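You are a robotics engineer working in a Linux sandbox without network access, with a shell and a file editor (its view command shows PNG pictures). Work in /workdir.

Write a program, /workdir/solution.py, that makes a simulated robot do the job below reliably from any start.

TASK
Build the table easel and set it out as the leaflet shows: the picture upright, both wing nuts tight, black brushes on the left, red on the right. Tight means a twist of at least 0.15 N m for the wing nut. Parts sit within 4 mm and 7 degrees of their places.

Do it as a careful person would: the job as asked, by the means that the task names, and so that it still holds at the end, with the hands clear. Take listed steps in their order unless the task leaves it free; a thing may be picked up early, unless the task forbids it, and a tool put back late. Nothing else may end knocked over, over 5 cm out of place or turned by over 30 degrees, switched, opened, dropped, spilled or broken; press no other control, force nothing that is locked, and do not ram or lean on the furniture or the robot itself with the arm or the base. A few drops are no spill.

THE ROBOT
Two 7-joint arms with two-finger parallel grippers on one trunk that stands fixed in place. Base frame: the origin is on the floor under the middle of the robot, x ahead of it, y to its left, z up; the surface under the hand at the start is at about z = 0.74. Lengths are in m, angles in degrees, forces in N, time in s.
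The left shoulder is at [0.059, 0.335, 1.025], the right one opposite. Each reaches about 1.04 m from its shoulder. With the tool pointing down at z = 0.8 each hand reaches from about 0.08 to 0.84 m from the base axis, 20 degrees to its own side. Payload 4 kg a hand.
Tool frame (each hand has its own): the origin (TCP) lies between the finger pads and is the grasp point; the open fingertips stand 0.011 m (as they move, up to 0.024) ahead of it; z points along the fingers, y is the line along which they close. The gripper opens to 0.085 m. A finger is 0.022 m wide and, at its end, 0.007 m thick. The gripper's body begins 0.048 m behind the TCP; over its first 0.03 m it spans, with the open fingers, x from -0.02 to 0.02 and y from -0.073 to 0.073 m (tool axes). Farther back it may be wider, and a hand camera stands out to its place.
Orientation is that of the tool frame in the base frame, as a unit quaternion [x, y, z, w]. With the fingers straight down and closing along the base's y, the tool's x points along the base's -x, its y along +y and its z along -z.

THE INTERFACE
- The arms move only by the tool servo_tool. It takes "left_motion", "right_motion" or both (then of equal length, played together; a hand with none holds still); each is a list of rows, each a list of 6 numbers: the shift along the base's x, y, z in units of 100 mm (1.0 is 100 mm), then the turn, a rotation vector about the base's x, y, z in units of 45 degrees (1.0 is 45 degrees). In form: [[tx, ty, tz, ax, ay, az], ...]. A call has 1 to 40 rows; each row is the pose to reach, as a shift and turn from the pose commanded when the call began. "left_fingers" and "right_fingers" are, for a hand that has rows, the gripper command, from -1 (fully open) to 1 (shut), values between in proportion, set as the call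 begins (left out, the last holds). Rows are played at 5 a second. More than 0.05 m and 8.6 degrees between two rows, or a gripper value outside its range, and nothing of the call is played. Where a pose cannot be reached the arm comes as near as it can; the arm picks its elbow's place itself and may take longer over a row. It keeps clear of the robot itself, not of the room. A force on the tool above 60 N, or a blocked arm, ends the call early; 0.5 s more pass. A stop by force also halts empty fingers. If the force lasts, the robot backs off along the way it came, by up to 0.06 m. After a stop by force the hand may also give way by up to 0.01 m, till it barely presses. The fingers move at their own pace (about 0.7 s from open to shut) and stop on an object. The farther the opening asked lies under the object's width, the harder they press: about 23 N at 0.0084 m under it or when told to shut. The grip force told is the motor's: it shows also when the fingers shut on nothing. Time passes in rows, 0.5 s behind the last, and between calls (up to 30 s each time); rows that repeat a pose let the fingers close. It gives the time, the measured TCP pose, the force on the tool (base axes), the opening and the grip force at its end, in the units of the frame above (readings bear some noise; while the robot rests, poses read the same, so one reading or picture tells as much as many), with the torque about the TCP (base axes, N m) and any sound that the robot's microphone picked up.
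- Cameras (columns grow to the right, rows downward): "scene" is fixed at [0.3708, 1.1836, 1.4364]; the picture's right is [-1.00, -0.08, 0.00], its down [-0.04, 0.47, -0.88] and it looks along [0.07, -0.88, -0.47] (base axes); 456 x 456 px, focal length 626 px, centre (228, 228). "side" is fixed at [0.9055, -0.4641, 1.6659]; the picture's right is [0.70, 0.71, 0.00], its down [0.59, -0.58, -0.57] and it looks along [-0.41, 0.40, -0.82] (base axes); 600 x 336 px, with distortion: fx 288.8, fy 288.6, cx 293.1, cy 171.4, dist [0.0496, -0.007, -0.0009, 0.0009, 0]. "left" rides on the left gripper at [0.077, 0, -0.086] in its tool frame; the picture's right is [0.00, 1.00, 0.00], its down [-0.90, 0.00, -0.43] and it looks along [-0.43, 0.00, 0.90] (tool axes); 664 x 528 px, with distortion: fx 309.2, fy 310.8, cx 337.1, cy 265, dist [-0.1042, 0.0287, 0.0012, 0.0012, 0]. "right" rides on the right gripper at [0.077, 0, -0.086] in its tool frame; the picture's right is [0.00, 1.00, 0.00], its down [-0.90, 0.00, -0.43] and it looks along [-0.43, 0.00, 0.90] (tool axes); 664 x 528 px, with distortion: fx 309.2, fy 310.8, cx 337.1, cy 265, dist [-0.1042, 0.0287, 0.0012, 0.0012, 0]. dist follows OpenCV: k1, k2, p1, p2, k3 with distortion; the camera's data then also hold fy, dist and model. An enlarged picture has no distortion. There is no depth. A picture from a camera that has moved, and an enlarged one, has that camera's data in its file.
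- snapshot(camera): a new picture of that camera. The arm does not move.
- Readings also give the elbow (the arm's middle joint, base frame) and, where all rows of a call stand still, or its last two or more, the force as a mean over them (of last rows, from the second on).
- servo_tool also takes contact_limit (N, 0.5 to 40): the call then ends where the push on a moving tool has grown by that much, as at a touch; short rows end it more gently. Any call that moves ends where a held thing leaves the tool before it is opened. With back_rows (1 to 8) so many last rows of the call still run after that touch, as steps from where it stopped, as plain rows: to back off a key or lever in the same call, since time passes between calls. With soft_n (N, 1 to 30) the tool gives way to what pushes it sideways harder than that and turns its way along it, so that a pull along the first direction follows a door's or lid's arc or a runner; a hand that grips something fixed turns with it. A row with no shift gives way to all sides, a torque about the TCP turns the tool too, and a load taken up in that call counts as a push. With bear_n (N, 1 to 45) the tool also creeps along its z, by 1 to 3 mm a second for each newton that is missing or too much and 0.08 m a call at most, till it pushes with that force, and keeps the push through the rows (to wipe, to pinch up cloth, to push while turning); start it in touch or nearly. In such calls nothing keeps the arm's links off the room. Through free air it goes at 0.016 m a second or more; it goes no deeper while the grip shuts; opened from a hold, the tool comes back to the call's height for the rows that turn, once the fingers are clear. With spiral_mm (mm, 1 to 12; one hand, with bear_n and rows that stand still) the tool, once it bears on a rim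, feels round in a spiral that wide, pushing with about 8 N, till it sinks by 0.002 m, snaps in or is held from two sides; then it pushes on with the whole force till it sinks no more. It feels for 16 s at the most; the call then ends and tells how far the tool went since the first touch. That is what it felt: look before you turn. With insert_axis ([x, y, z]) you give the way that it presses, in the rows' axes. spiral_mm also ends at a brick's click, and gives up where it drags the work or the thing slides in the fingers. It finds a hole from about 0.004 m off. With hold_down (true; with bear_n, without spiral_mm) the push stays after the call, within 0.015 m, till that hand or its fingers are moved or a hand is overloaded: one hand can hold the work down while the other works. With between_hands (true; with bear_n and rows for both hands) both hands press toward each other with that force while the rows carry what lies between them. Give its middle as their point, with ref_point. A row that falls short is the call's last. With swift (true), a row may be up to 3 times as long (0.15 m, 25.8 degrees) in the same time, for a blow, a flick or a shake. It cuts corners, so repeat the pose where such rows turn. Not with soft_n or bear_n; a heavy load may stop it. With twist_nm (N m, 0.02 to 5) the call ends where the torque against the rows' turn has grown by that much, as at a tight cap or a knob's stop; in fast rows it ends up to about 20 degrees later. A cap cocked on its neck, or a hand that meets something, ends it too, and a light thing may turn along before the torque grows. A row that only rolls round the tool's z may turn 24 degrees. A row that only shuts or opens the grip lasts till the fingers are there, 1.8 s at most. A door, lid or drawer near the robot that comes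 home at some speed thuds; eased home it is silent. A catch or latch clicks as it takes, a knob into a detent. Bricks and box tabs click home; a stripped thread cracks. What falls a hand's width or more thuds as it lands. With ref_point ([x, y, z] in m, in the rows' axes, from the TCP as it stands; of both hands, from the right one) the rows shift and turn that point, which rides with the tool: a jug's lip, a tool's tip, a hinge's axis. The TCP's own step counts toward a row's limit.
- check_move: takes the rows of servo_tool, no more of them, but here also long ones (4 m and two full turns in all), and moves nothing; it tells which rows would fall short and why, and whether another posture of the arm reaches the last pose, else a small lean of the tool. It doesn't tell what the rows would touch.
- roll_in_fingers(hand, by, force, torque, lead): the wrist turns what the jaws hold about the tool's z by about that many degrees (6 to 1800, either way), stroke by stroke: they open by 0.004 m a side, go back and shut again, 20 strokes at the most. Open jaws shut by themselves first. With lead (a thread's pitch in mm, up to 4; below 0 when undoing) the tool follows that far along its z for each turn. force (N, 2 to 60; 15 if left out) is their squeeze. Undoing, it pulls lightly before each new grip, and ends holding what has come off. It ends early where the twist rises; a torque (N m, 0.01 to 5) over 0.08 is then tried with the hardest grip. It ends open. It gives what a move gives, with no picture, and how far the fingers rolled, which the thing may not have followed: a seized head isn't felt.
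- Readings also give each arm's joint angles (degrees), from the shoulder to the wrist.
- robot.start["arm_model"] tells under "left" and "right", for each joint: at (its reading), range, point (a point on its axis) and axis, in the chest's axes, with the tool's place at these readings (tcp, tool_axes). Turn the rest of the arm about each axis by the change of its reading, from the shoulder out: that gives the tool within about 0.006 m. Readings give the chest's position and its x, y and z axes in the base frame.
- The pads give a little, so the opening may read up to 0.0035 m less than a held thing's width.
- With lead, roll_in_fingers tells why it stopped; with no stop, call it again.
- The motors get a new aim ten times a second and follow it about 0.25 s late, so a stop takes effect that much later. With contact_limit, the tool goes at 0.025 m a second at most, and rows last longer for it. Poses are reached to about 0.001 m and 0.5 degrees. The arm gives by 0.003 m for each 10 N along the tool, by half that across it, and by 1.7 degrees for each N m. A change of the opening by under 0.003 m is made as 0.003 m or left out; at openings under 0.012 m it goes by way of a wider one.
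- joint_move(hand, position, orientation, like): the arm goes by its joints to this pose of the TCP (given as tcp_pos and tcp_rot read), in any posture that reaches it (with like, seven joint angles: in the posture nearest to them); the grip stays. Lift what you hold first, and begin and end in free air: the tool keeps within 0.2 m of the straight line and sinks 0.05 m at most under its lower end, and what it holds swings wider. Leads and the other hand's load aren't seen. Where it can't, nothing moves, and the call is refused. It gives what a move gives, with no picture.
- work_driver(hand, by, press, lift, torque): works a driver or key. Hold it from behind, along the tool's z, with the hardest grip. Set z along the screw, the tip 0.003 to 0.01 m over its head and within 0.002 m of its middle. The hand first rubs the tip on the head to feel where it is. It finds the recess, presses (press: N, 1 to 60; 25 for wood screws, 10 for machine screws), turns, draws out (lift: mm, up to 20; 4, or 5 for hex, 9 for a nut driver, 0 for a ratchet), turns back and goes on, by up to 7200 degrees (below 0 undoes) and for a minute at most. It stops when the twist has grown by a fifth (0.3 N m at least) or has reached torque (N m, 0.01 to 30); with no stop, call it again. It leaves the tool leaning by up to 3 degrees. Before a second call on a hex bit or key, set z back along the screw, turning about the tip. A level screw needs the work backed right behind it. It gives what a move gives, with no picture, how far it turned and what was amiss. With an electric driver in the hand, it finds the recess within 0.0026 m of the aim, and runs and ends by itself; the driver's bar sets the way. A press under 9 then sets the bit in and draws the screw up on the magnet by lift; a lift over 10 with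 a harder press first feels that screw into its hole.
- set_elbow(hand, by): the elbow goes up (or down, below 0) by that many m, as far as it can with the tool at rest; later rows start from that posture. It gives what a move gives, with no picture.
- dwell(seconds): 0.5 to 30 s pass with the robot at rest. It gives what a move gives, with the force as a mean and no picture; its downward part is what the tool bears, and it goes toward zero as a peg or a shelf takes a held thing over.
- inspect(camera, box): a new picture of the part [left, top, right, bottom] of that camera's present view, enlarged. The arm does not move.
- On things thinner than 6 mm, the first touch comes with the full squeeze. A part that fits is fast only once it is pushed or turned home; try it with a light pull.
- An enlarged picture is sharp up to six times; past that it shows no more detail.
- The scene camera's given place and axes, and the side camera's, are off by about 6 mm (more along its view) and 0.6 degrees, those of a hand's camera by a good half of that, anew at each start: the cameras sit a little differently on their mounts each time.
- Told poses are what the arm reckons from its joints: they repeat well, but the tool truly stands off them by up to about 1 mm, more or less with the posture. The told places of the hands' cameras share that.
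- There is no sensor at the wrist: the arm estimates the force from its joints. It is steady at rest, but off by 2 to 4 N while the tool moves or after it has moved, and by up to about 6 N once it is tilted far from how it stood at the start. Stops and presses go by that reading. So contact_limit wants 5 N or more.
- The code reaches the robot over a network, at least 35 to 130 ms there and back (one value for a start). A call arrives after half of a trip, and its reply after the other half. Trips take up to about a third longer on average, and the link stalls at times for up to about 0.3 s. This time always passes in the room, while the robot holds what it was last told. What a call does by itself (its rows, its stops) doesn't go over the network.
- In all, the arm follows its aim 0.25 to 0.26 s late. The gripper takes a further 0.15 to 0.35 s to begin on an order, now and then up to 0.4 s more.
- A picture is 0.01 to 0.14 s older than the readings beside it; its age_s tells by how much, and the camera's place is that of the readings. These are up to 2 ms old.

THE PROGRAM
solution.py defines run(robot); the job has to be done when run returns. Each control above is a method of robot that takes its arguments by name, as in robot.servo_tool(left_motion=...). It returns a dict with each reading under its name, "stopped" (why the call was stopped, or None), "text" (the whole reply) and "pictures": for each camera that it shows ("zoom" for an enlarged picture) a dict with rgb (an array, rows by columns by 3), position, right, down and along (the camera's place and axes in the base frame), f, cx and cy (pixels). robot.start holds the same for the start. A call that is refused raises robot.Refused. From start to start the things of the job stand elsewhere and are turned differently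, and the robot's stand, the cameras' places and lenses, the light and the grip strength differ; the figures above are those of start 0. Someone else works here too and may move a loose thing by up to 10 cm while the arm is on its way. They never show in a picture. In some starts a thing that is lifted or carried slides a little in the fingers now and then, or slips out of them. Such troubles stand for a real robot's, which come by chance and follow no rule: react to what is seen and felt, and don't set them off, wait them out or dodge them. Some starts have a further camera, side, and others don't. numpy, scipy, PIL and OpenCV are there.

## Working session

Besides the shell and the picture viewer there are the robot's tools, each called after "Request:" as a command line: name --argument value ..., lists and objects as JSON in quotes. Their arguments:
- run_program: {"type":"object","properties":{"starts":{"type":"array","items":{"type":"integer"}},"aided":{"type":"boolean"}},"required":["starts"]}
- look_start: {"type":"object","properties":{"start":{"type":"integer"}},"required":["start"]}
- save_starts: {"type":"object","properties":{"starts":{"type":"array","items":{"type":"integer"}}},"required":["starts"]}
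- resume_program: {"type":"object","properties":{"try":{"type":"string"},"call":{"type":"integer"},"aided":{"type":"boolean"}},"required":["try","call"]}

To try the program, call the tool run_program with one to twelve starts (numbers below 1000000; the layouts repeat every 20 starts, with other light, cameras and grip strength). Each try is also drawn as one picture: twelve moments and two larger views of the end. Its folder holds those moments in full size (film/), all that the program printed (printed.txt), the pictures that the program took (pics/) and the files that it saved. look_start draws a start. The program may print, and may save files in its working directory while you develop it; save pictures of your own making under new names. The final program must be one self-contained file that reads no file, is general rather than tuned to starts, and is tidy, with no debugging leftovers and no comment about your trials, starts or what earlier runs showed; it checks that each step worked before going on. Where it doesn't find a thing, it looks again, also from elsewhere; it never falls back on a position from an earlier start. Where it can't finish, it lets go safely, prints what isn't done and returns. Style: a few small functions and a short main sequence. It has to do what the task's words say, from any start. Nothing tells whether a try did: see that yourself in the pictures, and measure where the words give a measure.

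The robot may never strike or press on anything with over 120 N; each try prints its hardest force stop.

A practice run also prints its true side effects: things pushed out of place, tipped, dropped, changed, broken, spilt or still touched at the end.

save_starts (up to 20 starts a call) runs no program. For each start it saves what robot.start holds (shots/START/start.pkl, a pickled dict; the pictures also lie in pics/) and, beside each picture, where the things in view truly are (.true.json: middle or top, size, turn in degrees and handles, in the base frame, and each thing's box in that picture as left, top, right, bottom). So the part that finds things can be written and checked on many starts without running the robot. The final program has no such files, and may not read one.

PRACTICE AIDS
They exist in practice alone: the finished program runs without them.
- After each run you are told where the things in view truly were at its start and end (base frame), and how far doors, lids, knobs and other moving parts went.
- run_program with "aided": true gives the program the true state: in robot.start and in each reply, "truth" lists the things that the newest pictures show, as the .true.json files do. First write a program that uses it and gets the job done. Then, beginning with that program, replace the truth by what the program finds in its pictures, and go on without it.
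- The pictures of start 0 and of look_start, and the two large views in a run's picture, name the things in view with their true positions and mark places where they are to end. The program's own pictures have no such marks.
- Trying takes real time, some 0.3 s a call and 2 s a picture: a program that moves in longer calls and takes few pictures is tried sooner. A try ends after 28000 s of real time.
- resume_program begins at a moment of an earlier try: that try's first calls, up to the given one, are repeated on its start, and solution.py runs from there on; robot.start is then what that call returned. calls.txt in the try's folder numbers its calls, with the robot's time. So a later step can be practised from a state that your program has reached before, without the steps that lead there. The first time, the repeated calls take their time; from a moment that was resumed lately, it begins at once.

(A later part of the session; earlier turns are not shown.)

```bash
cd /workdir; cat dev/g_grips.py dev/h_seeing.py
```

```text
# ----------------------------------------------------------------------------------------------
# Choosing grips
# ----------------------------------------------------------------------------------------------
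READY = 0.06        # how far the fingers stand back from a part before they take it


class Grip:
    """The tool's pose in a part's frame. The pads lie about the frame's origin and reach under mm below it."""

    def __init__(self, frame, tilt, width, under, cost=0.0, play=14, grounded=False, blind=False):
        sine, cosine = np.sin(np.radians(max(abs(tilt), 0.01))), np.cos(np.radians(tilt))
        behind = under * sine / cosine
        ahead = min(under * cosine / sine, 22 / cosine - behind)
        way = 1 if tilt >= 0 else -1
        corner = frame @ at(way * (behind - ahead) / 2, 0, -under)
        self.pose = corner @ pointing(0, tilt) @ at(-11 * way, 0, -finger_tip(width * MM))
        self.width, self.open, self.cost = width * MM, (width + play) * MM, cost
        self.grounded = grounded        # whether the fingertips go down to the floor
        self.blind = blind              # whether the part will turn as the fingers shut


class Goal:
    """Where a part is to be put. It hovers before the mouth, goes in along the way by depth, and is let go drop short."""

    def __init__(self, pose, way=-Z, depth=0.0, drop=0.0, hover=0.02, cost=0.0, turned=None, twist=0):
        self.pose, self.way, self.depth, self.drop, self.hover = pose, way, depth, drop, hover
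        self.cost, self.turned, self.twist = cost, turned, twist

    def short(self, distance):
        return moved(self.pose, -distance * self.way)


class Handling:
    """How a kind of part is handled, in mm and in its own frame.

    grips serve while it stands upright, pinches (point, axis and width) however it lies. It is lifted by lift
    and taken home by step. turns are the poses, from its seat, in which it may be put in. The hand steps aside by
    peek for a view of a seat that the part hides."""

    def __init__(self, grips, pinches, lift, step, turns=(np.eye(4),), drop=0, hover=12, peek=0, twist=0):
        self.grips, self.pinches, self.turns, self.twist = grips, pinches, turns, twist
        self.lift, self.drop, self.hover, self.peek = lift * MM, drop * MM, hover * MM, peek * MM
        self.way, self.depth = unit(step), np.linalg.norm(step) * MM

    def goal(self, seat, turned):
        pose = seat @ turned
        return Goal(pose, pose[:3, :3] @ self.way, self.depth, self.drop, self.hover, turned=turned, twist=self.twist)


def slat_grips(width, height, unders, end, middle=True, play=10):
    """Across a slat, at its middle or, leaning outward, at either end."""
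    grips = [Grip(at(z=height) @ rz(yaw), tilt, width, under, abs(tilt) / 60 - under / 30, play)
             for yaw in (-90, 90) for tilt in (0, -20, 20, -35, 35) for under in unders if middle]
    return grips + [Grip(at(0, side * end, height) @ rz(-90 * side * np.sign(tilt)), tilt, width, under,
                         0.5 + abs(tilt) / 100 - under / 30 + (tilt < 0), play)
                    for side in (-1, 1) for tilt in (38, 48, 58, -55, -62) for under in unders]


def slat_pinches(width, thickness):
    return [((0, y, thickness / 2), axis, size) for y in (0, -35, 35) for axis, size in ((X, width), (Z, thickness))]


ROUND = range(-180, 180, 30)
SPINS = [rz(angle) for angle in ROUND]
HANDLING = {
    'upright': Handling([Grip(at(z=height) @ rz(yaw), tilt, 18, 14, abs(tilt - 50) / 40 + height / 200 + abs(yaw) / 200, 20)
                         for height in (125, 145, 170) for tilt in (25, 34, 42, 50, 58) for yaw in (0, -90, 90)],
                        [((0, 0, z), axis, 18) for z in (125, 150) for axis in (X, Y)], 60, (0, 0, -30)),
    'peg': Handling([Grip(at(-18) @ rx(roll), tilt, 14, 8, abs(tilt - 40) / 60 + abs(roll) / 40, 10)
                     for tilt in (15, 24, 33, 42) for roll in (0, -20, 20)],
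                    [((x, 0, 0), Y, 14) for x in (-16, -8)], 25, (26, 0, 0), [rx(angle) for angle in range(-60, 61, 15)]),
    'ledge': Handling(slat_grips(48, 9, (7.5,), 82, middle=False, play=6), slat_pinches(48, 16), 40, (0, 0, -148), hover=34),
    'picture': Handling([Grip(at(0, y, 95) @ rz(yaw), tilt, 12, 10, abs(tilt) / 60 + abs(y) / 60, 12)
                         for yaw in (-90, 90) for tilt in (0, -15, 15, -28, 28) for y in (0, -22, 22)],
                        [((0, y, z), X, 12) for y, z in ((0, 93), (0, 12), (-62, 60), (62, 60))],
                        45, (0, 0, -12), [at(-6) @ ry(-lean) @ at(6) for lean in (1, 5, 9)]),
    'clamp bar': Handling(slat_grips(48, 7, (5.5, 11), 70), slat_pinches(48, 14), 35, (0, 0, -27), hover=41),
    'head rail': Handling(slat_grips(24, 5, (3.5, 9), 62), slat_pinches(24, 10), 30, (0, 0, -21)),
    'washer': Handling([Grip(at(z=1) @ rz(yaw), tilt, 18, 3.5, abs(tilt + 25) / 40, 10)
                        for yaw in ROUND for tilt in (0, -20, 20, -35)],
                       [((0, 0, 1), spin[:3, 0], 18) for spin in SPINS[:6]], 25, (0, 0, -11), SPINS, drop=5, peek=24),
    'nut': Handling([Grip(at(z=7) @ rz(yaw), tilt, 14, 4.5, abs(tilt + 15) / 30, 10)
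                     for yaw in (-90, 90) for tilt in (0, -10, -20, -28, -38, -48)],
                    [((0, 0, 15), Y, 32)], 25, (0, 0, -9), [rz(angle) for angle in range(0, 360, 20)],
                    drop=5, peek=24, twist=90),
    'palette': Handling([Grip(at(z=9) @ rz(yaw), tilt, 46, 6, abs(tilt) / 60, 10)
                         for yaw in (-90, 90) for tilt in (0, -15, 15, -30, 30)],
                        slat_pinches(46, 16), 30, (0, 0, -6), [rz(0), rz(180)]),
    'pot': Handling([Grip(at(z=30) @ rz(yaw), tilt, 44, 14, abs(tilt) / 80)
                     for yaw in ROUND for tilt in (0, -25, 25, -45, 45)],
                    [((0, 0, 26), axis, 44) for axis in (X, Y)], 50, (0, 0, -10), SPINS),
    'brush': Handling([Grip(at(z=95) @ rz(yaw), tilt, 10.4, 12, abs(tilt - 50) / 40)
                       for yaw in ROUND for tilt in (34, 42, 50, 58)],
                      [((0, 0, z), X, 10.4) for z in (95, 75)], 65, (0, 0, -35), SPINS),
}


def pinches_of(part):
    """Where the part may be pinched as it lies: middle, axis, width in mm and cost. A nut may be grabbed any way."""
    pinches = [(carry(part.pose, np.array(point) * MM), part.pose[:3, :3] @ axis, width, 0)
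               for point, axis, width in HANDLING[part.kind].pinches]
    if part.kind != 'nut':
        return [pinch for pinch in pinches if abs(pinch[1][2]) < 0.5 or part.kind == 'picture']
    (middle, axis, width, _), points = pinches[0], carry(part.pose, part.shape.edges[:, 0])
    pinches = [(middle - abs(axis[2]) * width * MM / 2 * Z, unit(axis * (1, 1, 0)), width, 0)] * bool(abs(axis[2]) < 0.5)
    for frame in map(rz, range(0, 180, 20)):
        spans = carry(inv(frame), points)
        pinches.append((carry(frame, (spans.min(axis=0) + spans.max(axis=0)) / 2), frame[:3, 1], np.ptp(spans[:, 1]) / MM, 4))
    return pinches


def pinch_grips(bench, part):
    """Grips from above for the part's pinches, as deep as the floor allows."""
    grips = []
    for middle, axis, width, cost in pinches_of(part):
        frame = shift(*middle)
        frame[:3, 1:3] = np.c_[axis, unit(Z - axis[2] * axis)]
        frame[:3, 0] = np.cross(frame[:3, 1], frame[:3, 2])
        height = (middle[2] - bench.floor(middle[None], part)[0]) / MM - 0.5
        tilts = (0, 20) if cost else (0, 15, 30) if part.kind == 'nut' else (0, 15, 30, 45, 58)
        grips += [Grip(inv(part.pose) @ frame @ rz(yaw), tilt, width, under, cost + 2.5 + (tilt / 55) ** 2 - under / 15,
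                       6 if cost else 10, grounded=under == height, blind=cost > 0)
                  for yaw in (0, 180) for tilt in {*tilts, *np.negative(tilts)}
                  for under in min(12, height) - np.array([0, 2, 4.5]) if under == height or under > 2.5]
    return grips


def crowding(poses, opening, obstacles):
    """A cost for how near to things the gripper comes on its way through the poses."""
    gripper, poses = gripper_boxes(round(opening, 3)), np.array(path_through(poses, 0.025))[:, None]
    tips = clearance((poses @ gripper[TIPS]).reshape(-1, 4, 4), obstacles, 0.004)
    body = clearance((poses @ np.delete(gripper, TIPS, axis=0)).reshape(-1, 4, 4), obstacles, 0.015) if tips > 0.3 * MM else 0
    return np.inf if body < 2 * MM else (0.004 - tips) * 100 + (0.015 - body) * 80


def taking(part, grip):
    """The tool's poses before a part, on it, and with the part lifted."""
    taken = part.pose @ grip.pose
    return [taken @ shift(z=-READY), taken, moved(taken, HANDLING[part.kind].lift * Z)]


def placing(goal, grip):
    """The tool's poses with a part before its goal, in it, and after it has been let go."""
    placed = [goal.short(goal.drop) @ rz(-angle) @ grip.pose for angle in range(0, goal.twist + 1, 30)]
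    return [goal.short(goal.depth + goal.hover) @ grip.pose, *placed, placed[-1] @ shift(z=-0.04)]


def ways_to_take(bench, part):
    """The grips that there is room for, each with its cost."""
    things, found = bench.things(part), []
    for grip in HANDLING[part.kind].grips * bool(part.pose[2, 2] > 0.9) + pinch_grips(bench, part):
        poses = taking(part, grip)
        if clearance(grip.pose @ gripper_boxes(round(grip.width, 3))[10:], part.shape.boxes) > 2 * MM:
            cost = grip.cost + crowding(poses[1:], grip.width, things)
            cost += np.isfinite(cost) and crowding(poses[:2], grip.open, things)
            found.append((cost + 1.5 * sum(apart(grip.pose, other)[1] < 10 for other in part.failed), grip))
    return [(cost, grip) for cost, grip in found if np.isfinite(cost)]


def seat_goals(part, seat):
    """A function that gives the part's goals in its seat for a grip."""
    how = HANDLING[part.kind]
    goals = [how.goal(seat, turned) for turned in how.turns]
    for goal in goals:
        goal.cost = apart(goal.pose, part.pose)[1] / 150
    by_barrel = lambda grip: abs(grip.pose[0, 1]) > 0.95 and grip.pose[2, 2] < -0.6 and grip.width < 16 * MM
    return lambda grip: goals if part.kind != 'nut' or by_barrel(grip) else []


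def free_spots(bench, part):
    """Level places on the base, the trays or the table between them, with room for the part at some turn."""
    lying = np.concatenate([corners_of(other.boxes[:1]) for other in bench.parts if other.kind in (*PACKED, 'base')])
    low, high = lying.min(axis=0) + 0.04, lying.max(axis=0) + (0.1, -0.04, 0)
    width, length = np.array(FOOTPRINTS[part.kind]) * MM / 2 + 0.008
    patch = np.array([(x, y, 0) for x in np.linspace(-width, width, 5) for y in np.linspace(-length, length, 5 + int(length / 0.004))])
    frames = [shift(x, y, TABLE) @ rz(yaw) for x in np.arange(low[0], high[0], 0.015) for y in np.arange(low[1], high[1], 0.015)
              for yaw in ((0,) if length < 0.04 else (0, 90))]
    floors = bench.floor(np.concatenate([carry(frame, patch) for frame in frames]), part).reshape(len(frames), -1)
    spots = [moved(frame, (floor[0] - TABLE) * Z) for frame, floor in zip(frames, floors) if np.ptp(floor) < 2 * MM]
    room, things = shift(z=0.054) @ np.diag([width, length, 0.05, 1]), bench.things(part)
    places = np.array([place_of(spot) for spot in spots]).reshape(-1, 3)
    costs = np.linalg.norm(places - (0.46, (part.middle[1] + bench.base.pose[1, 3]) / 2, TABLE), axis=1)
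    costs += 5 * np.maximum(0, 0.11 - distance_to(things, places + 0.13 * Z))
    found = []
    for spot in (spots[index] for index in np.argsort(costs)):
        if len(found) < 10 and all(apart(spot, other)[0] > 0.075 for other in found) and clearance((spot @ room)[None], things) > 0:
            found.append(spot)
    return found


def rest_goals(bench, part):
    """A function that gives the goals for setting the part down with a grip, best in a way better than it lies now."""
    spots, rests = free_spots(bench, part), RESTS[part.kind]
    likeness = [rest[2, :3] @ part.pose[2, :3] for rest in rests]
    same, now = np.argmax(np.minimum(likeness, 0.7)), np.argmax(likeness)
    yaws = range(0, 360, 45 if FOOTPRINTS[part.kind][1] < 64 else 180)

    def goals(grip, ranks=None):
        found = []
        for rank, rest in enumerate(rests[:ranks]):
            down = (rest @ grip.pose)[:3, 2]
            tilt = np.degrees(np.arccos(np.clip(-down[2], -1, 1)))
            lean = np.clip(tilt - 40, 0, LEANS.get(part.kind, 0))
            pose = turn(unit(np.cross(down, -Z)) * lean) @ rest
            lowest = [corners_of(boxes)[:, 2].min() for boxes in (
                pose @ part.shape.boxes, pose @ grip.pose @ gripper_boxes(round(grip.open, 3))[TIPS])]
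            rise = max(lean / 25 * MM - lowest[0], 0.002 - lowest[1]) if lean else max(0, 0.0005 - lowest[1])
            if tilt - lean < 68 and rise + lowest[0] < 0.013 and (rank == now or not grip.blind):
                cost = rank + 4 * (rank >= same) + (tilt - lean) / 60 + (rise + lowest[0]) * 100
                found += [Goal(spot @ rz(yaw) @ shift(z=rise) @ pose, cost=cost + 0.1 * index, turned=spot @ rz(yaw) @ rest)
                          for index, spot in enumerate(spots) for yaw in yaws]
        return found
    return goals


def plan_rest(bench, part, seat, holder):
    """Like plan, for setting the part down so that it can go to the seat from there, at once or after one more move."""
    goals_for, known = rest_goals(bench, part), {}

    def outlook(goal):
        if goal.turned.tobytes() not in known:
            now, part.pose = part.pose, goal.turned
            cost = plan(bench, part, seat_goals(part, seat))[0]
            if not np.isfinite(cost) and goal.turned[2, :3] @ RESTS[part.kind][0][2, :3] < 0.9:
                cost = 3 + plan(bench, part, lambda grip: goals_for(grip, 1))[0]
            known[goal.turned.tobytes()], part.pose = np.clip(cost / 2 - 3, 0, 7), now
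        return known[goal.turned.tobytes()]
    return plan(bench, part, goals_for, holder, outlook)


def plan(bench, part, goals_for, holder=None, outlook=None):
    """The best hand, grip and goal for moving the part, after their cost. The holder, if any, keeps its grip."""
    things, options = bench.things(part), []
    for hand in bench.hands.values():
        hand.chain.avoid, hand.chain.tops = hand.other.chain.column, bench.tops(part)
    for cost, grip in [(0, holder.grip)] if holder else ways_to_take(bench, part):
        for hand in [holder] if holder else bench.hands.values():
            across = max(0, (bench.base.pose[1, 3] - part.pose[1, 3]) * SIDES[hand.side]) * 6
            if holder or hand.chain.may_reach(taking(part, grip)):
                options += [(cost + goal.cost + across, hand, grip, goal) for goal in goals_for(grip)]
    to_take = functools.cache(lambda hand, grip: hand.chain.effort(taking(part, grip), hand.joints))
    best, tries = (np.inf, None, None, None), 0
    for cost, hand, grip, goal in sorted(options, key=lambda option: option[0]):
        if cost >= best[0] - 0.2 or tries > (25 if best[0] - cost < 2 else 100):
            break
        last = placing(goal, grip)
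        if hand.chain.may_reach(last) and (holder or cost + to_take(hand, grip) < best[0]):
            cost += crowding(last, grip.width + 8 * MM, things)
            if cost < best[0] - 0.2:
                cost += hand.chain.effort(([] if holder else taking(part, grip)) + last, hand.joints)
                cost += outlook(goal) if outlook and cost < best[0] else 0
                best, tries = min(best, (cost, hand, grip, goal), key=lambda option: option[0]), tries + 1
    trace('plan' if sys._getframe(1).f_code.co_name != 'outlook' else '    later', part.kind, best[0], tries, *((best[1].side, best[2].pose, best[3].turned) if best[1] else ()))
    return best


# ----------------------------------------------------------------------------------------------
# Keeping track of the parts by eye
# ----------------------------------------------------------------------------------------------
def see_group(bench, views, parts, frame, spread, changes=None, radius=np.inf):
    """Corrects the poses of parts that are one body, from their edges near the frame. Gives the views' support."""
    shape, screens = Shape(), bench.screens(*parts)
    for part in parts:
        shape.include(part.shape, inv(frame) @ part.pose)
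    if changes is None:
        pose, support = refine(views, shape.within(radius), frame, spread, screens=screens)
    else:
        pose, support = relocate(views, shape.within(radius), frame, spread, changes, screens)
    trace('  group', parts[0].kind, len(parts), radius, inv(frame) @ pose, support)
    for part in parts:
        part.pose = pose @ inv(frame) @ part.pose
    return support


def see_lying(bench, part, view):
    """Corrects the pose of a part that lies about where it was last seen. Gives the view's support."""
    turning = min(15, 600 / FOOTPRINTS[part.kind][1])
    return see_group(bench, [view], [part], shift(*part.middle), (2, 2, 1, 0.4, 0.4, turning / 2),
                     grid((7, 1), (7, 1), None, None, None, (turning, turning / 3)))


def see_held(hand, view):
    """Corrects how the load sits in the fingers. Tells whether it has slid."""
    pads, screens = hand.felt @ at(z=12), hand.bench.screens(hand.load)
    shape, spread = Shape().include(hand.load.shape, at(z=-12) @ hand.taken), (1.2, 0.3, 1.2, 0.3, 1, 0.3)
    down = -pads[2, :3] * (1, 0, 1)
    slides = np.array([at(*down * way) @ ry(angle) for way in range(0, 36) for angle in range(-12, 13, 2)])
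    pose, support = relocate([view], shape, pads, spread, slides, screens)
    if support < 0.65:
        pose, support = relocate([view], shape, pose, spread, grid((14, 2), None, (14, 2), None, (45, 2.5)), screens)
    trace('held', hand.load.kind, inv(pads) @ pose, support)
    hand.hold = inv(hand.felt) @ pose @ at(z=-12) @ hand.taken
    hand.load.pose = hand.felt @ hand.hold
    distance, angle = apart(pads, pose)
    if distance > 4 * MM or angle > 4:
        trace('SLID')
        hand.taken = hand.hold
    return hand.taken is hand.hold


def see_easel(bench, view):
    """Corrects the pose of the base and of the uprights, which lean in their sockets. Gives the view's support."""
    base = bench.base
    level = shift(*base.pose[:2, 3], (base.pose[2, 3] + TABLE) / 2) @ rz(yaw_of(base.pose)) @ inv(base.pose)
    for part in bench.built:
        part.pose = level @ part.pose
    support = see_group(bench, [view], bench.built, base.pose, (2, 2, 1, 0.4, 0.4, 0.7))
    for reach, enough in ((6, 0.7), (24, 0.45)):
        if support < enough:
            support = see_group(bench, [view], bench.built, base.pose, (2, 2, 1, 0.4, 0.4, 0.7),
                                grid((reach, reach / 8), (reach, reach / 8), None, None, None, (reach / 3, reach / 12)))
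    rack = [part for part in bench.built[1:] if part.kind == 'upright' or is_on_uprights(part.seat)]
    if any(part.kind == 'head rail' for part in rack):
        see_group(bench, [view], rack, base.pose @ FOOT, (0.4, 0.4, 0.3, 0.4, 0.6, 0.6),
                  grid(None, None, None, (1.2, 0.3), (1.8, 0.3), (2, 1)))
        return support
    rests = [inv(seat_of(bench, part.seat)) @ part.pose for part in rack[2:]]
    for part in rack[:2]:
        socket = base.pose @ part.seat
        lean = turn(np.degrees(np.cross(Z, carry(inv(socket) @ part.pose, 0.2 * Z) / 0.2)))
        guess = socket @ lean @ rz(yaw_of(inv(socket) @ part.pose))
        part.pose, seen = refine([view], part.shape, guess, (0.4, 0.4, 0.3, 0.5, 0.5, 0.5), screens=bench.screens(part))
        trace('  upright', inv(socket) @ part.pose, seen)
    for part, rest in zip(rack[2:], rests):
        part.pose = seat_of(bench, part.seat) @ rest
    return support


def upright_at(bench, seat):
    return min(bench.all('upright'), key=lambda part: abs(part.seat[1, 3] - seat[1, 3]))


def see_stud(bench, view, seat):
    """Corrects the pose of the upright under the seat from the tip of its screw, which has play in the head rail."""
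    upright = upright_at(bench, seat)
    shape, tip = stud_shape(24), upright.pose @ STUD
    guess = search([view], shape, tip, grid((3, 0.25), (3, 0.25)), 0.3)[0]
    pose, support = refine([view], shape, guess, (1, 1, 0.1, 0, 0, 0), (0.6, 0.4, 0.3))
    trace('  stud', inv(tip) @ pose, support)
    if support > 0.5:
        upright.pose = pose @ inv(STUD)


def is_on_uprights(seat):
    local = carry(inv(FOOT), place_of(seat))
    return abs(local[0]) < 0.02 and local[2] > 0.03


def seat_of(bench, seat):
    """Where a seat of the base's frame is now. Those on the uprights lean with the nearest one, or with both."""
    uprights = [part for part in bench.all('upright') if part.seat is not None and part.seat[1, 3] * seat[1, 3] > -1e-4]
    if not is_on_uprights(seat):
        return bench.base.pose @ seat
    tops = [carry(part.pose, 0.2 * Z) for part in sorted(uprights, key=lambda part: part.seat[1, 3])]
    up = unit(sum(part.pose[:3, 2] for part in uprights))
    ahead = unit(np.cross(tops[1] - tops[0] if len(tops) == 2 else bench.base.pose[:3, 1], up))
    rack = shift(*np.mean([place_of(part.pose) for part in uprights], axis=0))
    rack[:3, :3] = np.c_[ahead, np.cross(up, ahead), up]
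    return rack @ shift(y=-np.mean([part.seat[1, 3] for part in uprights])) @ inv(FOOT) @ seat


def view_of(bench, part):
    """A close view of where the part is thought to be."""
    hand, corners = nearest_hand(bench, part.middle), corners_of(part.boxes)
    return hand.go_and_look(part.middle, 0.27 + np.ptp(corners, axis=0).max() / 2,
                            points=np.r_[corners, around(shift(*part.middle), 0.07)])


def sits_in(bench, part, view, enough=SURE):
    """Tells whether the view shows the part in its seat."""
    see_easel(bench, view)
    pose, support = refine([view], part.shape, part.pose, (2, 2, 2, 1.5, 1.5, 1.5), screens=bench.screens(part))
    trace('seated', part.kind, inv(part.pose) @ pose, support)
    return support > enough


def find_easel(hand):
    """Looks at the whole easel, and searches for it if it has been moved."""
    bench, base = hand.bench, hand.bench.base
    view = hand.go_and_look(carry(base.pose, (0, 0, 0.05)), 0.42)
    if see_easel(bench, view) < 0.5:
        guess = search([view], base.shape, base.pose, grid((110, 4), (110, 4), None, None, None, (30, 3)), 4)[0]
        change = locate([view], base.shape, guess, 6, 3)[0] @ inv(base.pose)
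        for part in bench.built:
            part.pose = change @ part.pose
        if see_easel(bench, view) < 0.4:
            raise Trouble('the easel is not to be seen')
```

```bash
cd /workdir; cat dev/i_handling.py
```

```text
# ----------------------------------------------------------------------------------------------
# Taking a part and putting it in its seat
# ----------------------------------------------------------------------------------------------
PECKS = [(0, 0)] + [(radius * np.cos(angle), radius * np.sin(angle))
                    for radius in (1.2, 2.4) for angle in np.radians((0, 180, 60, 240, 120, 300)) + radius]


def take(hand, part, grip, then):
    """Takes the part with that grip and lifts it, in a posture that lets the tool go on through the poses in then."""
    hand.other.park()
    hand.fingers(grip.open)
    ready, *later = taking(part, grip)
    hand.travel(ready, later + then)
    if see_lying(hand.bench, part, hand.look(np.r_[corners_of(part.boxes), around(shift(*part.middle), 0.02)])) < SURE - 0.04:
        raise Lost(part)
    part.lay = part.pose
    part.failed.append(grip.pose)
    ready, taken, lifted = taking(part, grip)
    hand.go(taken @ shift(z=-0.03))
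    near = moved(taken, 3 * MM * grip.grounded * Z)
    if hand.go(near, step=0.005, contact_limit=8) and apart(hand.felt, near)[0] > 2.5 * MM:
        raise Trouble(f'the fingers met something on the way to the {part.kind}')
    if grip.grounded:
        hand.go(moved(taken, -5 * MM * Z), step=0.7 * MM, contact_limit=6)
        trace('floor', (place_of(hand.felt) - place_of(taken)) * 1000, hand.force)
        taken = moved(taken, (hand.felt[2, 3] - taken[2, 3] + 0.5 * MM) * Z)
        hand.go(taken)
    hand.fingers(0)
    trace('gripped', hand.opening * 1000, grip.width * 1000, hand.force)
    if not (3 * MM if grip.blind else grip.width - 3.5 * MM) < hand.opening < grip.width + 2.5 * MM:
        hand.fingers(max(grip.open, hand.opening + 0.006))
        raise Lost(part)
    off = inv(hand.felt) @ taken
    hand.pick_up(part, shift(*place_of(off) * (1, 0, 1)) @ ry(turn_of(off)[1]) @ inv(grip.pose))
    hand.go(lifted, step=0.008)
    height = corners_of(part.boxes)[:, 2].min()
    see_held(hand, look_at_load(hand))
    part.failed.pop()
    if corners_of(part.boxes)[:, 2].min() < height - 5 * MM:
        hand.go(moved(lifted, (height - corners_of(part.boxes)[:, 2].min()) * Z), step=0.008)


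def look_at_load(hand):
    corners = corners_of(hand.load.boxes)
    return hand.look(np.r_[corners, corners - 0.02 * Z, around(hand.felt, 0.015)])


def bring(hand, goal):
    """Takes the load toward its goal and stops in free air; by a new way if it has slid."""
    for _ in range(3):
        poses = placing(goal, hand.grip)
        hand.travel(poses[0], poses[1:], short=True)
        if not see_held(hand, look_at_load(hand)):
            return
    raise Trouble(f'the {hand.load.kind} keeps sliding')


def line_up(hand, seat, turned):
    """Brings the load up to the mouth of its seat, correcting by eye as it goes. Gives its goal."""
    bench, how = hand.bench, HANDLING[hand.load.kind]
    views = [hand.look()]
    see_held(hand, views[0])
    see_easel(bench, views[0])
    mouth, near = how.goal(seat_of(bench, seat), np.eye(4)).short(how.depth), (1.5, 1.5, 1, 0.04, 0.04, 0.4)
    if how.peek:
        hand.go(moved(hand.pose @ shift(x=-how.peek), 0.012 * Z), step=0.008)
        views.append(hand.look(around(mouth, 0.03)))
        see_group(bench, views, bench.built, mouth, near, radius=0.085)
        see_stud(bench, views[1], seat)
    for gap in (7, 3.5, 7, 3.5, 7, 3.5, None):
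        if not how.peek:
            see_group(bench, views[:2] + views[2:][-1:], bench.built, mouth, near, radius=0.085)
        goal = how.goal(seat_of(bench, seat), turned)
        off = place_of(goal.pose) - place_of(hand.load.pose)
        trace('off', inv(goal.pose) @ hand.load.pose)
        if (off @ goal.way < how.depth + 5 * MM and np.linalg.norm(np.cross(off, goal.way)) < 1.3 * MM
                and apart(goal.pose, hand.load.pose)[1] < 1.2):
            return goal
        if gap is None:
            raise Trouble(f'the {hand.load.kind} could not be lined up')
        left = max(off @ goal.way - 0.004, how.depth + gap * MM)
        hand.go(*[goal.short(distance) @ inv(hand.hold) for distance in (left, how.depth + gap * MM)], step=0.004)
        views.append(hand.look(np.concatenate([corners_of(hand.load.boxes), around(mouth, 0.025)])))
        see_held(hand, views[-1])


def way_left(hand, goal):
    return (place_of(goal.pose) - place_of(hand.load.pose)) @ goal.way


def feed(hand, goal, short, step, limit):
    """Moves the load toward its goal till that much is left or it is held up. Gives the way that is left."""
    left = way_left(hand, goal)
    for _ in range(6):
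        poses = [goal.short(distance) @ inv(hand.hold) for distance in (max(left - 1.5 * MM, short), short)]
        stop = hand.go(*poses, step=step, contact_limit=limit)
        before, left = left, way_left(hand, goal)
        trace('feed', left * 1000, stop and 'stop', hand.force @ goal.pose[:3, :3], inv(goal.pose) @ hand.load.pose)
        if not stop or left < max(short, 0) + 1.5 * MM or left > before - 1.5 * MM:
            break
    return left


def feel_stud(hand, goal):
    """Touches the screw's tip with the rim of the load, and corrects the goal along the line of sight."""
    aside = copy.copy(goal)
    aside.pose = goal.pose @ at(y=4.7)
    hand.go(aside.short(goal.depth + 4 * MM) @ inv(hand.hold), step=0.002)
    higher = feed(hand, aside, goal.depth - 7 * MM, 0.7 * MM, 6) - goal.depth
    hand.go(aside.short(goal.depth + higher + 3 * MM) @ inv(hand.hold), step=0.002)
    sight = place_of(hand.felt @ CAMERA) - place_of(goal.short(goal.depth))
    trace('tip', higher * 1000)
    if higher > -5 * MM:
        goal.pose = moved(goal.pose, -sight * higher / (sight @ goal.way))


def shove(hand, pose, way, limit):
    """Pushes the tool along the way to the pose with up to limit N, making up for the arm's give. Then it eases off."""
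    calm, trim = hand.force, np.zeros(3)
    give = hand.chain.give(hand.joints, way)
    for _ in range(40):
        error = place_of(pose) - place_of(hand.felt)
        left, push = error @ way, (calm - hand.force) @ way
        if left < 0.3 * MM or push > limit:
            break
        trim += 0.3 * (error - left * way)
        ahead = (place_of(hand.pose) - place_of(pose)) @ way + min(left + 1.5 * MM, 3 * MM)
        if hand.go(moved(pose, ahead * way + trim + (give - (give @ way) * way) * (push + 2) * (push > 1.5)), step=2 * MM):
            raise Trouble('the push was stopped')
    trace('shove', left * 1000, push, (error - left * way) * 1000, calm - hand.force - push * way)
    hand.go(hand.felt, step=3 * MM)
    return left


def has_entered(hand, goal):
    """Tries the mouth of the seat with the load."""
    if hand.load.kind == 'peg':
        left = shove(hand, goal.short(13 * MM) @ inv(hand.hold), goal.way, 18)
        see_held(hand, look_at_load(hand))
        return left < 3 * MM and way_left(hand, goal) < 18 * MM
    inside = max(goal.depth - 7 * MM, goal.drop)
    return feed(hand, goal, inside, 0.7 * MM, 6) < inside + 2.5 * MM


def enter(hand, seat, turned):
    """Gets the load into the mouth of its seat, pecking round where it should be if need be. Gives its goal."""
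    for count, peck in enumerate(PECKS * 2):
        if count % 3 == 0:
            seen = line_up(hand, seat, turned)
            if HANDLING[hand.load.kind].peek:
                feel_stud(hand, seen)
            across = np.linalg.svd(seen.way[None])[2][1:]
        goal = copy.copy(seen)
        goal.pose = moved(seen.pose, peck @ across * MM)
        hand.go(goal.short(goal.depth + 3 * MM) @ inv(hand.hold), step=0.002)
        if has_entered(hand, goal):
            return goal
        hand.go(moved(hand.felt, (way_left(hand, goal) - goal.depth - 4 * MM) * goal.way), step=0.003)
    raise Trouble(f'the {hand.load.kind} did not enter its seat')


def slide_home(hand, goal):
    """Takes a load that has entered its seat the rest of the way."""
    if way_left(hand, goal) > goal.drop + 7 * MM and feed(hand, goal, goal.drop + 4 * MM, 3 * MM, 8) > goal.drop + 7 * MM:
        raise Trouble(f'the {hand.load.kind} stuck on its way')
    if feed(hand, goal, goal.drop or -4 * MM, 0.7 * MM, 5) > goal.drop + 2.5 * MM:
        raise Trouble(f'the {hand.load.kind} did not go home')


def press_peg_home(hand, peg, seat):
    """Pushes on the peg's head with the leading edge of the shut fingertips, till it meets the upright."""
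    home = seat_of(hand.bench, seat)
    way, slant = home[:3, 0], shift(*carry(home, -0.016 * X) - place_of(hand.pose)) @ hand.pose
    pushing = slant @ at(11, 0, -finger_tip(0) + 1)
    hand.go(moved(hand.pose, -0.02 * way), step=0.008)
    hand.go(moved(pushing, -0.027 * way), step=0.008)
    hand.fingers(0)
    for limit in (25, 38):
        beyond = 6 * MM - shove(hand, moved(pushing, 6 * MM * way), way, limit)
        if beyond > -0.5 * MM:
            break
    hand.go(moved(hand.pose, -0.008 * way))
    hand.fingers(0.03)
    if beyond > 5.5 * MM:
        raise Lost(peg)


def hold_upright(hand, upright, busy):
    """Takes the upright by its screw, clear of the other hand's poses, and presses it down so that the base cannot slide."""
    bench, up = hand.bench, upright.pose[:3, 2]
    others, things = np.concatenate([pose @ gripper_boxes(0.025) for pose in busy]), bench.things(upright, hand.other.load)
    hand.mind_surroundings()
    options = []
    for yaw, tilt in itertools.product(ROUND, (-40, -30, -20, -8, 8, 20, 30, 40)):
        grip = at(z=205) @ rz(yaw) @ pointing(0, tilt) @ at(-8 * np.sign(tilt), 0, -finger_tip(0.006))
        poses = [upright.pose @ at(z=55) @ grip, upright.pose @ grip]
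        gap = min(clearance(pose @ gripper_boxes(0.024), others, 0.05) for pose in poses)
        if gap > 0.02 and hand.chain.may_reach(poses):
            options.append((crowding(poses, 0.024, things) + (0.05 - gap) * 40 + abs(tilt) / 30, poses, grip))
    options = [(cost + hand.chain.effort(poses, hand.joints), poses, grip)
               for cost, poses, grip in sorted(options, key=lambda option: option[0])[:50]]
    cost, poses, grip = min(options, key=lambda option: option[0], default=(np.inf, None, None))
    trace('hold', hand.side, cost)
    if not np.isfinite(cost):
        raise Trouble('there is no room to hold the upright')
    hand.fingers(0.024)
    hand.travel(poses[0], poses[1:])
    see_easel(bench, hand.look())
    hand.go(upright.pose @ at(z=30) @ grip, upright.pose @ at(z=4) @ grip, step=0.008)
    hand.fingers(0)
    hand.follow([hand.pose] * 8, bear_n=34, hold_down=True, insert_axis=(-up).tolist())
    trace('holding', hand.opening * 1000, hand.force, inv(upright.pose) @ hand.felt @ inv(grip))


def seat_peg(hand, seat, turned):
    """Sets the peg into its hole and presses it home, while the other hand holds the upright."""
    peg, upright = hand.load, upright_at(hand.bench, seat)
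    hold_upright(hand.other, upright, placing(HANDLING['peg'].goal(seat_of(hand.bench, seat), turned), hand.grip))
    try:
        enter(hand, seat, turned)
        hand.let_go()
        press_peg_home(hand, peg, seat)
    finally:
        hand.other.go(hand.other.felt)
        hand.other.fingers(0.024)
        hand.other.go(moved(hand.other.pose, 0.055 * upright.pose[:3, 2]), step=0.01)


def put_in(hand, seat, turned):
    """Takes the load to its seat and leaves it there. If that does not work, it draws the load back."""
    bench, part, how = hand.bench, hand.load, HANDLING[hand.load.kind]
    hand.misses += 1
    bring(hand, how.goal(seat_of(bench, seat), turned))
    if see_easel(bench, hand.look()) < 0.4:
        find_easel(hand)
        bring(hand, how.goal(seat_of(bench, seat), turned))
    goal = how.goal(seat_of(bench, seat), turned)
    hand.go(placing(goal, hand.grip)[0], step=0.015)
    checkpoint(hand.bench, 'hover ' + part.kind)
    try:
        if part.kind == 'nut':
            start_thread(hand, enter(hand, seat, turned))
        elif part.kind == 'peg':
            seat_peg(hand, seat, turned)
        else:
            slide_home(hand, enter(hand, seat, turned))
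            hand.let_go()
    except Trouble:
        if hand.load:
            back = max(0, goal.depth + goal.hover - way_left(hand, goal))
            hand.go(moved(hand.felt, -back * goal.way), step=0.004, contact_limit=15)
        raise
    hand.back_off(0.04)
    part.seat = seat
    if part.kind != 'nut':
        part.pose = seat_of(bench, seat) @ (np.eye(4) if part.kind == 'picture' else turned)


def set_down(hand, goal):
    """Leaves the load at a free place."""
    part = hand.load
    bring(hand, goal)
    hand.go(placing(goal, hand.grip)[0], step=0.015)
    feed(hand, goal, 0, 2 * MM, 5)
    hand.let_go()
    hand.back_off(0.04)
    part.pose, part.lay, part.failed = goal.turned, goal.turned, []
```

```bash
cd /workdir; cat dev/j_nuts.py dev/k_job.py; cat dev/c_kin.py
```

```text
# ----------------------------------------------------------------------------------------------
# Screwing a wing nut on
# ----------------------------------------------------------------------------------------------
FORK = 0.017        # the opening with which the fingers straddle the nut loosely
WIDE = 0.042        # the opening with which they pass round its wings
SWEEP = 270         # how far the wrist may turn in one stroke
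SLACK = 29          # how far the wings lag behind the fork
TIGHT = 0.4         # by how many N m the twist's reading, which is good to 0.1, has to grow


class Fork:
    """The fingers about the axis of a nut, leaning if need be. Angles count clockwise, from 0 to SWEEP."""

    def __init__(self, hand, nut, lean, start):
        self.hand, self.nut, self.lean = hand, nut, lean
        self.frame = nut.pose @ rz(-start)

    def pose(self, angle, rise=0.0):
        """The tool's pose at an angle, with the fingertips as low as the washer allows, or that many mm higher."""
        middle = carry(self.nut.pose, 0.011 * Z)
        frame = shift(*middle - place_of(self.frame)) @ self.frame @ rz(-angle) @ pointing(90, 0)
        frame = shift(*middle) @ turn(self.lean) @ shift(*-middle) @ frame
        axis = self.nut.pose[:3, 2] @ frame[:3, :3]
        ahead = (10 - np.abs(axis[:2]) @ (11, 14)) / -axis[2]
        return moved(frame @ at(z=ahead - finger_tip(FORK)), rise * MM * self.nut.pose[:3, 2])

    def sweep(self):
        return [self.pose(0, 45)] + [self.pose(angle) for angle in np.linspace(0, SWEEP, 5)]

    @property
    def angle(self):
        """The angle that the tool has."""
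        return wrap(turn_of(inv(self.pose(SWEEP / 2)) @ self.hand.felt)[2]) + SWEEP / 2

    @property
    def wings(self):
        """The least angle at which the fingers lie along the wings."""
        return -yaw_of(inv(self.frame) @ self.nut.pose) % 180

    def turn_to(self, angle, step, rise=0.0, **options):
        angles = np.linspace(self.angle, angle, int(abs(angle - self.angle) / step) + 2)
        return self.hand.follow([self.pose(angle, rise) for angle in angles], **options)

    def straddle(self, opening):
        """Turns the open fingers back to the wings and closes them to that opening."""
        self.turn_to(self.wings, 20, 3)
        self.hand.go(self.pose(self.wings))
        self.hand.fingers(opening)

    def drove_to(self, angle):
        """Notes that the wings have been turned to that angle. The thread's pitch is 1 mm."""
        by = max(0.0, angle - self.wings)
        self.nut.pose = self.nut.pose @ rz(-by) @ at(z=-by / 360)


def start_thread(hand, goal):
    """Turns the nut, which is on the tip of its screw, under a light push, and lets it go."""
    nut, grip = hand.load, hand.grip
    poses = [goal.short(goal.drop - MM) @ rz(-angle) @ grip.pose for angle in range(0, goal.twist + 1, 6)]
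    if hand.follow(poses, twist_nm=0.35):
        hand.go(*poses[:1 + np.argmin([apart(hand.felt, pose)[1] for pose in poses])][::-1])
        raise Trouble('the nut did not catch its thread')
    hand.go(hand.felt)
    hand.load = None
    hand.fingers(WIDE)


def see_nut(hand, nut, earlier=None):
    """Corrects the pose of a nut on its screw, along it only with an earlier view. Gives the angle that it lagged by."""
    views = [hand.look(around(nut.pose, 0.03))] + [earlier] * bool(earlier)
    changes = grid((4, 1), (4, 1), (6, 3) if earlier else None, None, None, (90, 7.5))
    pose, support = relocate(views, nut.shape, nut.pose, (1.5, 1.5, 3 * bool(earlier), 0.1, 0.1, 6), changes)
    trace('  nut', inv(nut.pose) @ pose, support)
    if support < 0.45:
        raise Lost(nut)
    lag, nut.pose = yaw_of(inv(nut.pose) @ pose), pose
    return abs(lag)


def set_fork(bench, nut, handy):
    """Brings the hand that can best turn the nut over it, leaning toward its shoulder as far as it must."""
    options = []
    for hand in bench.hands.values():
        hand.chain.avoid, hand.chain.tops = hand.other.chain.column, bench.tops()
        axis = unit(np.cross(nut.pose[:3, 2], hand.chain.points[1] - place_of(nut.pose)))
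        for lean in range(0, 25, 4):
            forks = [Fork(hand, nut, lean * axis, start) for start in range(0, 360, 45)]
            options += [(hand.chain.effort(fork.sweep(), hand.joints) + lean / 10 + (hand is not handy), fork) for fork in forks]
            if min(cost for cost, _ in options) < lean / 10 + 2:
                break
    cost, fork = min(options, key=lambda option: option[0])
    trace('fork', cost, fork.hand.side, np.linalg.norm(fork.lean))
    if not np.isfinite(cost):
        raise Trouble('the nut is out of reach')
    fork.hand.other.park()
    fork.hand.fingers(WIDE)
    fork.hand.travel(fork.sweep()[0], fork.sweep()[1:])
    first = fork.hand.look(around(nut.pose, 0.03))
    fork.turn_to(120, 8, 45)
    see_nut(fork.hand, nut, first)
    fork.hand.go(fork.pose(120), step=0.006)
    return fork


def tighten(fork):
    """Shuts the fingers on the nut and turns till the twist is high or prises them open. Tells whether it did."""
    hand = fork.hand
    fork.straddle(0)
    calm, width, tight = hand.torque, hand.opening, False
    for angle in np.arange(5, 86, 5):
        hand.follow([fork.pose(fork.wings + angle)])
        twist = (calm - hand.torque) @ hand.felt[:3, 2]
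        trace('    twist', angle, twist, hand.opening * 1000, hand.force)
        tight = 12 * MM < width < 20 * MM and (twist > TIGHT or hand.opening > width + 6 * MM)
        if tight or (angle > 50 and twist < 0.15):
            break
    trace('tighten', tight, fork.angle - fork.wings, twist, width * 1000, hand.opening * 1000)
    fork.drove_to(fork.angle - SLACK * tight)
    hand.fingers(WIDE)
    return tight


def run_down(bench, nut, handy):
    """Spins a nut that has caught its thread down its screw, stroke by stroke, and tightens it."""
    fork = set_fork(bench, nut, handy)
    for _ in range(24):
        fork.straddle(FORK)
        met = fork.turn_to(SWEEP, 14, twist_nm=0.25)
        trace('stroke', met and 'met', fork.angle - fork.wings, fork.hand.opening * 1000)
        fork.drove_to(fork.angle - SLACK)
        fork.hand.fingers(WIDE)
        if (see_nut(fork.hand, nut) > 25 or met) and tighten(fork):
            return fork.hand.back_off(0.04)
    raise Trouble('the nut did not get tight')


# ----------------------------------------------------------------------------------------------
# The job
# ----------------------------------------------------------------------------------------------
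PATIENCE = 16       # how many moves a step may take

# The leaflet's steps: the kind of part, its colour, and its seat in the base's frame.
STEPS = [
    ('upright', None, FOOT @ at(0, -60)), ('upright', None, FOOT @ at(0, 60)),
    ('peg', None, FOOT @ at(-9, 60, 50)), ('peg', None, FOOT @ at(-9, -60, 50)),
    ('ledge', None, FOOT @ at(-7, 0, 57)), ('picture', None, FOOT @ at(-15.5, 0, 73)),
    ('clamp bar', None, FOOT @ at(-7, 0, 178)), ('head rail', None, FOOT @ at(0, 0, 205)),
    ('washer', None, FOOT @ at(0, 60, 215)), ('washer', None, FOOT @ at(0, -60, 215)),
    ('nut', None, FOOT @ at(0, 60, 217)), ('nut', None, FOOT @ at(0, -60, 217)),
    ('palette', None, at(-64.2, 0, 18.4)), ('pot', None, at(-62.2, 112.2, 18.4)), ('pot', None, at(-62.2, -112.2, 18.4)),
    ('brush', 'black', at(72, 128.2, 18.4)), ('brush', 'black', at(18, 128.2, 18.4)),
    ('brush', 'red', at(72, -128.2, 18.4)), ('brush', 'red', at(18, -128.2, 18.4)),
]


def loose_parts(bench, kind, colour):
    """The parts of that kind that are still to be built in. If none is known, one is searched for."""
    parts = [part for part in bench.all(kind) if part.seat is None and part.colour == colour]
    if not parts:
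        near = bench.all('small tray')[0] if kind in ('nut', 'pot') else bench.base
        parts = [Part(kind, find(bench, kind, place_of(near.pose), bench.strays))]
        parts[0].colour = colour
        bench.parts += parts
        bench.note(bench.strays)
    return parts


def refind(bench, part, seat):
    """Looks for a part that slipped or has been moved: in its seat, where it lay, and then round where it was last."""
    last, part.fast = part.middle, False
    home = seat_of(bench, seat)
    bench.parts.append(part)
    if np.linalg.norm(np.cross(place_of(part.pose) - place_of(home), home[:3, :3] @ HANDLING[part.kind].way)) < 0.012:
        part.pose, part.seat = part.pose if part.kind == 'nut' else home, seat
        if sits_in(bench, part, view_of(bench, part)):
            return
    part.pose, part.seat = part.lay, None
    if np.linalg.norm((part.middle - last)[:2]) < 0.06 and see_lying(bench, part, view_of(bench, part)) > SURE + 0.1:
        return
    bench.parts.remove(part)
    near = np.array([*last[:2], TABLE])
    pose = examine(bench, part.kind, shift(*near)) if FOOTPRINTS[part.kind][1] < 100 else None
    part.pose = part.lay = find(bench, part.kind, near) if pose is None else pose
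    part.failed = []
    bench.parts.append(part)
    bench.note(bench.strays)


def move_part(bench, parts, seat, holder):
    """Puts one of the parts in the seat or, if no grip serves for that, sets it down in a handier way."""
    plans = [(plan(bench, part, seat_goals(part, seat_of(bench, seat)), holder), part) for part in parts]
    (_, hand, grip, goal), part = min(plans, key=lambda option: option[0][0])
    direct = hand and not (holder and holder.misses > 1)
    if not direct:
        _, hand, grip, goal = plan_rest(bench, part, seat_of(bench, seat), holder)
    if not hand:
        raise Trouble(f'no way to move the {part.kind} is within reach')
    if not holder:
        take(hand, part, grip, placing(goal, grip))
    if direct:
        put_in(hand, seat, goal.turned)
    else:
        set_down(hand, goal)
        checkpoint(bench, 'set down ' + part.kind)


def make_fast(bench, part):
    """Tightens a nut. Any other part is checked by eye, from where the hand is and, in doubt, from nearer."""
    hand = min(bench.hands.values(), key=lambda hand: np.linalg.norm(place_of(hand.felt) - part.middle))
    if part.kind == 'nut':
        run_down(bench, part, hand)
    elif not (sits_in(bench, part, hand.look(), 0.78) or sits_in(bench, part, view_of(bench, part))):
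        raise Lost(part)
    part.fast = True
    checkpoint(bench, 'done ' + part.kind)


def advance(bench, kind, colour, seat):
    """Does the next thing that one of the leaflet's steps needs."""
    holder = next((hand for hand in bench.hands.values() if hand.load), None)
    if holder:
        see_held(holder, look_at_load(holder))
        move_part(bench, [holder.load], seat, holder)
    elif bench.lost:
        part = bench.lost.pop()
        refind(bench, part, seat)
    elif bench.seated(seat):
        make_fast(bench, bench.seated(seat))
    else:
        move_part(bench, loose_parts(bench, kind, colour), seat, None)


def free_hands(bench):
    """After a trouble: draws the hands back from whatever they are near."""
    for hand in bench.hands.values():
        hand.pose = hand.felt
        if hand.gap_finder()(hand.pose) < ROOM - 5 * MM:
            if hand.load:
                hand.go(moved(hand.pose, 0.015 * Z), step=0.005, contact_limit=12)
            else:
                hand.fingers(max(hand.opening, 0.024))
                hand.back_off(0.04)


def do_step(bench, kind, colour, seat):
    """Works on one of the leaflet's steps till it is done. Tells whether it is."""
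    shaken = False
    for _ in range(PATIENCE):
        if bench.seated(seat) and bench.seated(seat).fast:
            return True
        try:
            if shaken:
                shaken = False
                free_hands(bench)
            advance(bench, kind, colour, seat)
        except Trouble as trouble:
            trace('TROUBLE', kind, trouble)
            shaken = True
            if isinstance(trouble, Lost) and trouble.part in bench.parts:
                bench.parts.remove(trouble.part)
                bench.lost.append(trouble.part)
            checkpoint(bench, 'trouble')
    return False
# ----------------------------------------------------------------------------------------------
# The arm's joints
# ----------------------------------------------------------------------------------------------
WRIST = 0.3095      # how far the wrist lies behind the TCP
JOINT_STIFFNESS = np.array([900, 600, 600, 600, 500, 500, 500])     # N m a radian
BEARABLE = 12.0     # the most strain that a way is planned with
EASY_RANGE = np.array([(-125, -60, -135, 2, -175, -10, -175), (125, 126, 135, 145, 175, 117, 175)])


class Chain:
    """Kinematics of one arm, worked for many postures at once."""

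    def __init__(self, start, side):
        model = start['arm_model'][side]
        chest = shift(*start['chest position'])
        chest[:3, :3] = np.array(start['chest axes']).T
        self.at = np.array(model['at'])
        self.low, self.high = np.array(model['range']).T
        self.low, self.high = np.maximum(self.low, EASY_RANGE[0]), np.minimum(self.high, EASY_RANGE[1])
        self.points = carry(chest, model['point'])
        self.axes = unit(np.array(model['axis']) @ chest[:3, :3].T)
        self.tool = chest @ shift(*model['tcp'])
        self.tool[:3, :3] = Rotation.from_matrix(chest[:3, :3] @ np.array(model['tool_axes']).T).as_matrix()
        self.column = self.points[1] - np.outer((0, 0.08, 0.16), Z)
        self.avoid = self.column * (1, -1, 1)       # points along the other arm
        self.tops = np.zeros((0, 3))                # the tops of tall things
        spread = np.random.default_rng(0).uniform(-1, 1, (48, 7))
        self.seeds = (0, 30, 0, 80, 0, 60, 0) + spread * (70, 20, 90, 25, 130, 25, 170)

    def forward(self, postures):
        """The tool's poses, and the joints' places and axes."""
        angles = np.radians(np.atleast_2d(postures) - self.at)
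        poses = np.tile(np.eye(4), (len(angles), 1, 1))
        places, axes = [], []
        for point, axis, angle in zip(self.points, self.axes, angles.T):
            places.append(poses[:, :3, :3] @ point + poses[:, :3, 3])
            axes.append(poses[:, :3, :3] @ axis)
            skew = np.cross(np.eye(3), axis)
            turned = np.eye(3) + np.sin(angle)[:, None, None] * skew + (1 - np.cos(angle))[:, None, None] * (skew @ skew)
            poses[:, :3, :3] = poses[:, :3, :3] @ turned
            poses[:, :3, 3] = places[-1] - poses[:, :3, :3] @ point
        return poses @ self.tool, np.stack(places, 1), np.stack(axes, 1)

    def solve(self, goal, postures, rounds=14):
        """Each posture moved as little as need be to bring the tool to the goal, and whether that worked."""
        postures = np.array(postures, float)
        for _ in range(rounds):
            poses, places, axes = self.forward(postures)
            twist = Rotation.from_matrix(goal[:3, :3] @ poses[:, :3, :3].transpose(0, 2, 1)).as_rotvec()
            error = np.c_[goal[:3, 3] - poses[:, :3, 3], 0.3 * twist]
            if np.abs(error).max() < 0.1 * MM:
                break
            jacobian = np.concatenate([np.cross(axes, poses[:, None, :3, 3] - places), 0.3 * axes], 2)
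            square = jacobian.transpose(0, 2, 1) @ jacobian + 1e-4 * np.eye(6)
            step = np.degrees(jacobian @ np.linalg.solve(square, error[..., None]))[..., 0]
            postures += step / np.maximum(1, np.abs(step).max(axis=1, keepdims=True) / 35)
        return postures, np.linalg.norm(error, axis=1) < 1 * MM

    def give(self, posture, force):
        """How far a force on the tool pushes it aside, as the joints yield."""
        pose, places, axes = (values[0] for values in self.forward(posture))
        levers = np.cross(axes, place_of(pose) - places)
        return (levers @ force / JOINT_STIFFNESS) @ levers

    def limbs(self, postures):
        """Points along the arm from the shoulder to the gripper; the sixth is the elbow."""
        places = self.forward(postures)[1][:, [1, 3, 5, 6]]
        steps = [np.linspace(places[:, k], places[:, k + 1], count, endpoint=False) for k, count in enumerate((5, 4, 2))]
        return np.concatenate(steps + [places[None, :, 3]]).transpose(1, 0, 2)

    def strain(self, postures):
        """A cost for postures: joints near their ends, an elbow low or swung inward, the other arm or things near."""
        room = np.minimum(postures - self.low, self.high - postures)
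        limbs = self.limbs(postures)
        inward = (self.points[0, 1] - limbs[:, 5, 1]) * np.sign(self.points[0, 1])
        gap, over = (np.linalg.norm(some[:, :, None] - others, axis=3).min(axis=(1, 2), initial=1)
                     for some, others in ((limbs, self.avoid), (limbs[:, 5:10], self.tops)))
        excess = np.c_[2 - room / 12, (6 - room) / 1.2, (1.3 - limbs[:, 5, 2]) / 0.14, (inward - 0.1) / 0.12,
                       (0.19 - gap) / 0.04, (0.135 - gap) / 0.003, (0.12 - over) / 0.014]
        return (np.maximum(0, excess) ** 2).sum(axis=1)

    def track(self, postures, poses, limit=BEARABLE):
        """Where postures end up as the tool is servoed through the poses, and the most strain on the way."""
        postures = np.array(postures, float, ndmin=2)
        worst = np.zeros(len(postures))
        for pose in poses:
            going = np.isfinite(worst)
            if going.any():
                postures[going], reached = self.solve(pose, postures[going])
                strain = np.maximum(worst[going], self.strain(postures[going]))
                worst[going] = np.where(reached & (strain < limit), strain, np.inf)
        return postures, worst

    def may_reach(self, poses):
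        """A quick test: is the wrist neither too near to the shoulder nor too far from it?"""
        distances = np.linalg.norm(np.array([carry(pose, -WRIST * Z) for pose in poses]) - self.points[1], axis=1)
        return 0.25 < distances.min() and distances.max() < 0.735

    def postures_for(self, poses, near):
        """Unlike postures at the first pose from which the tool can go through the others, each with its cost."""
        first = wrap(self.solve(poses[0], np.vstack([near, self.seeds]), rounds=22)[0])
        costs = self.track(first, path_through(poses, 0.1, 20))[1] + np.abs(first - near) @ (3, 3, 2, 2, 1, 1, 1) / 500
        found = []
        while np.isfinite(costs.min()) and len(found) < 3:
            found.append((costs.min(), first[costs.argmin()]))
            costs[np.abs(first - found[-1][1]).max(axis=1) < 50] = np.inf
        return found

    def effort(self, poses, near):
        """The cost of going through the poses in the best posture."""
        found = self.may_reach(poses) and self.postures_for(poses, near)
        return found[0][0] if found else np.inf
```

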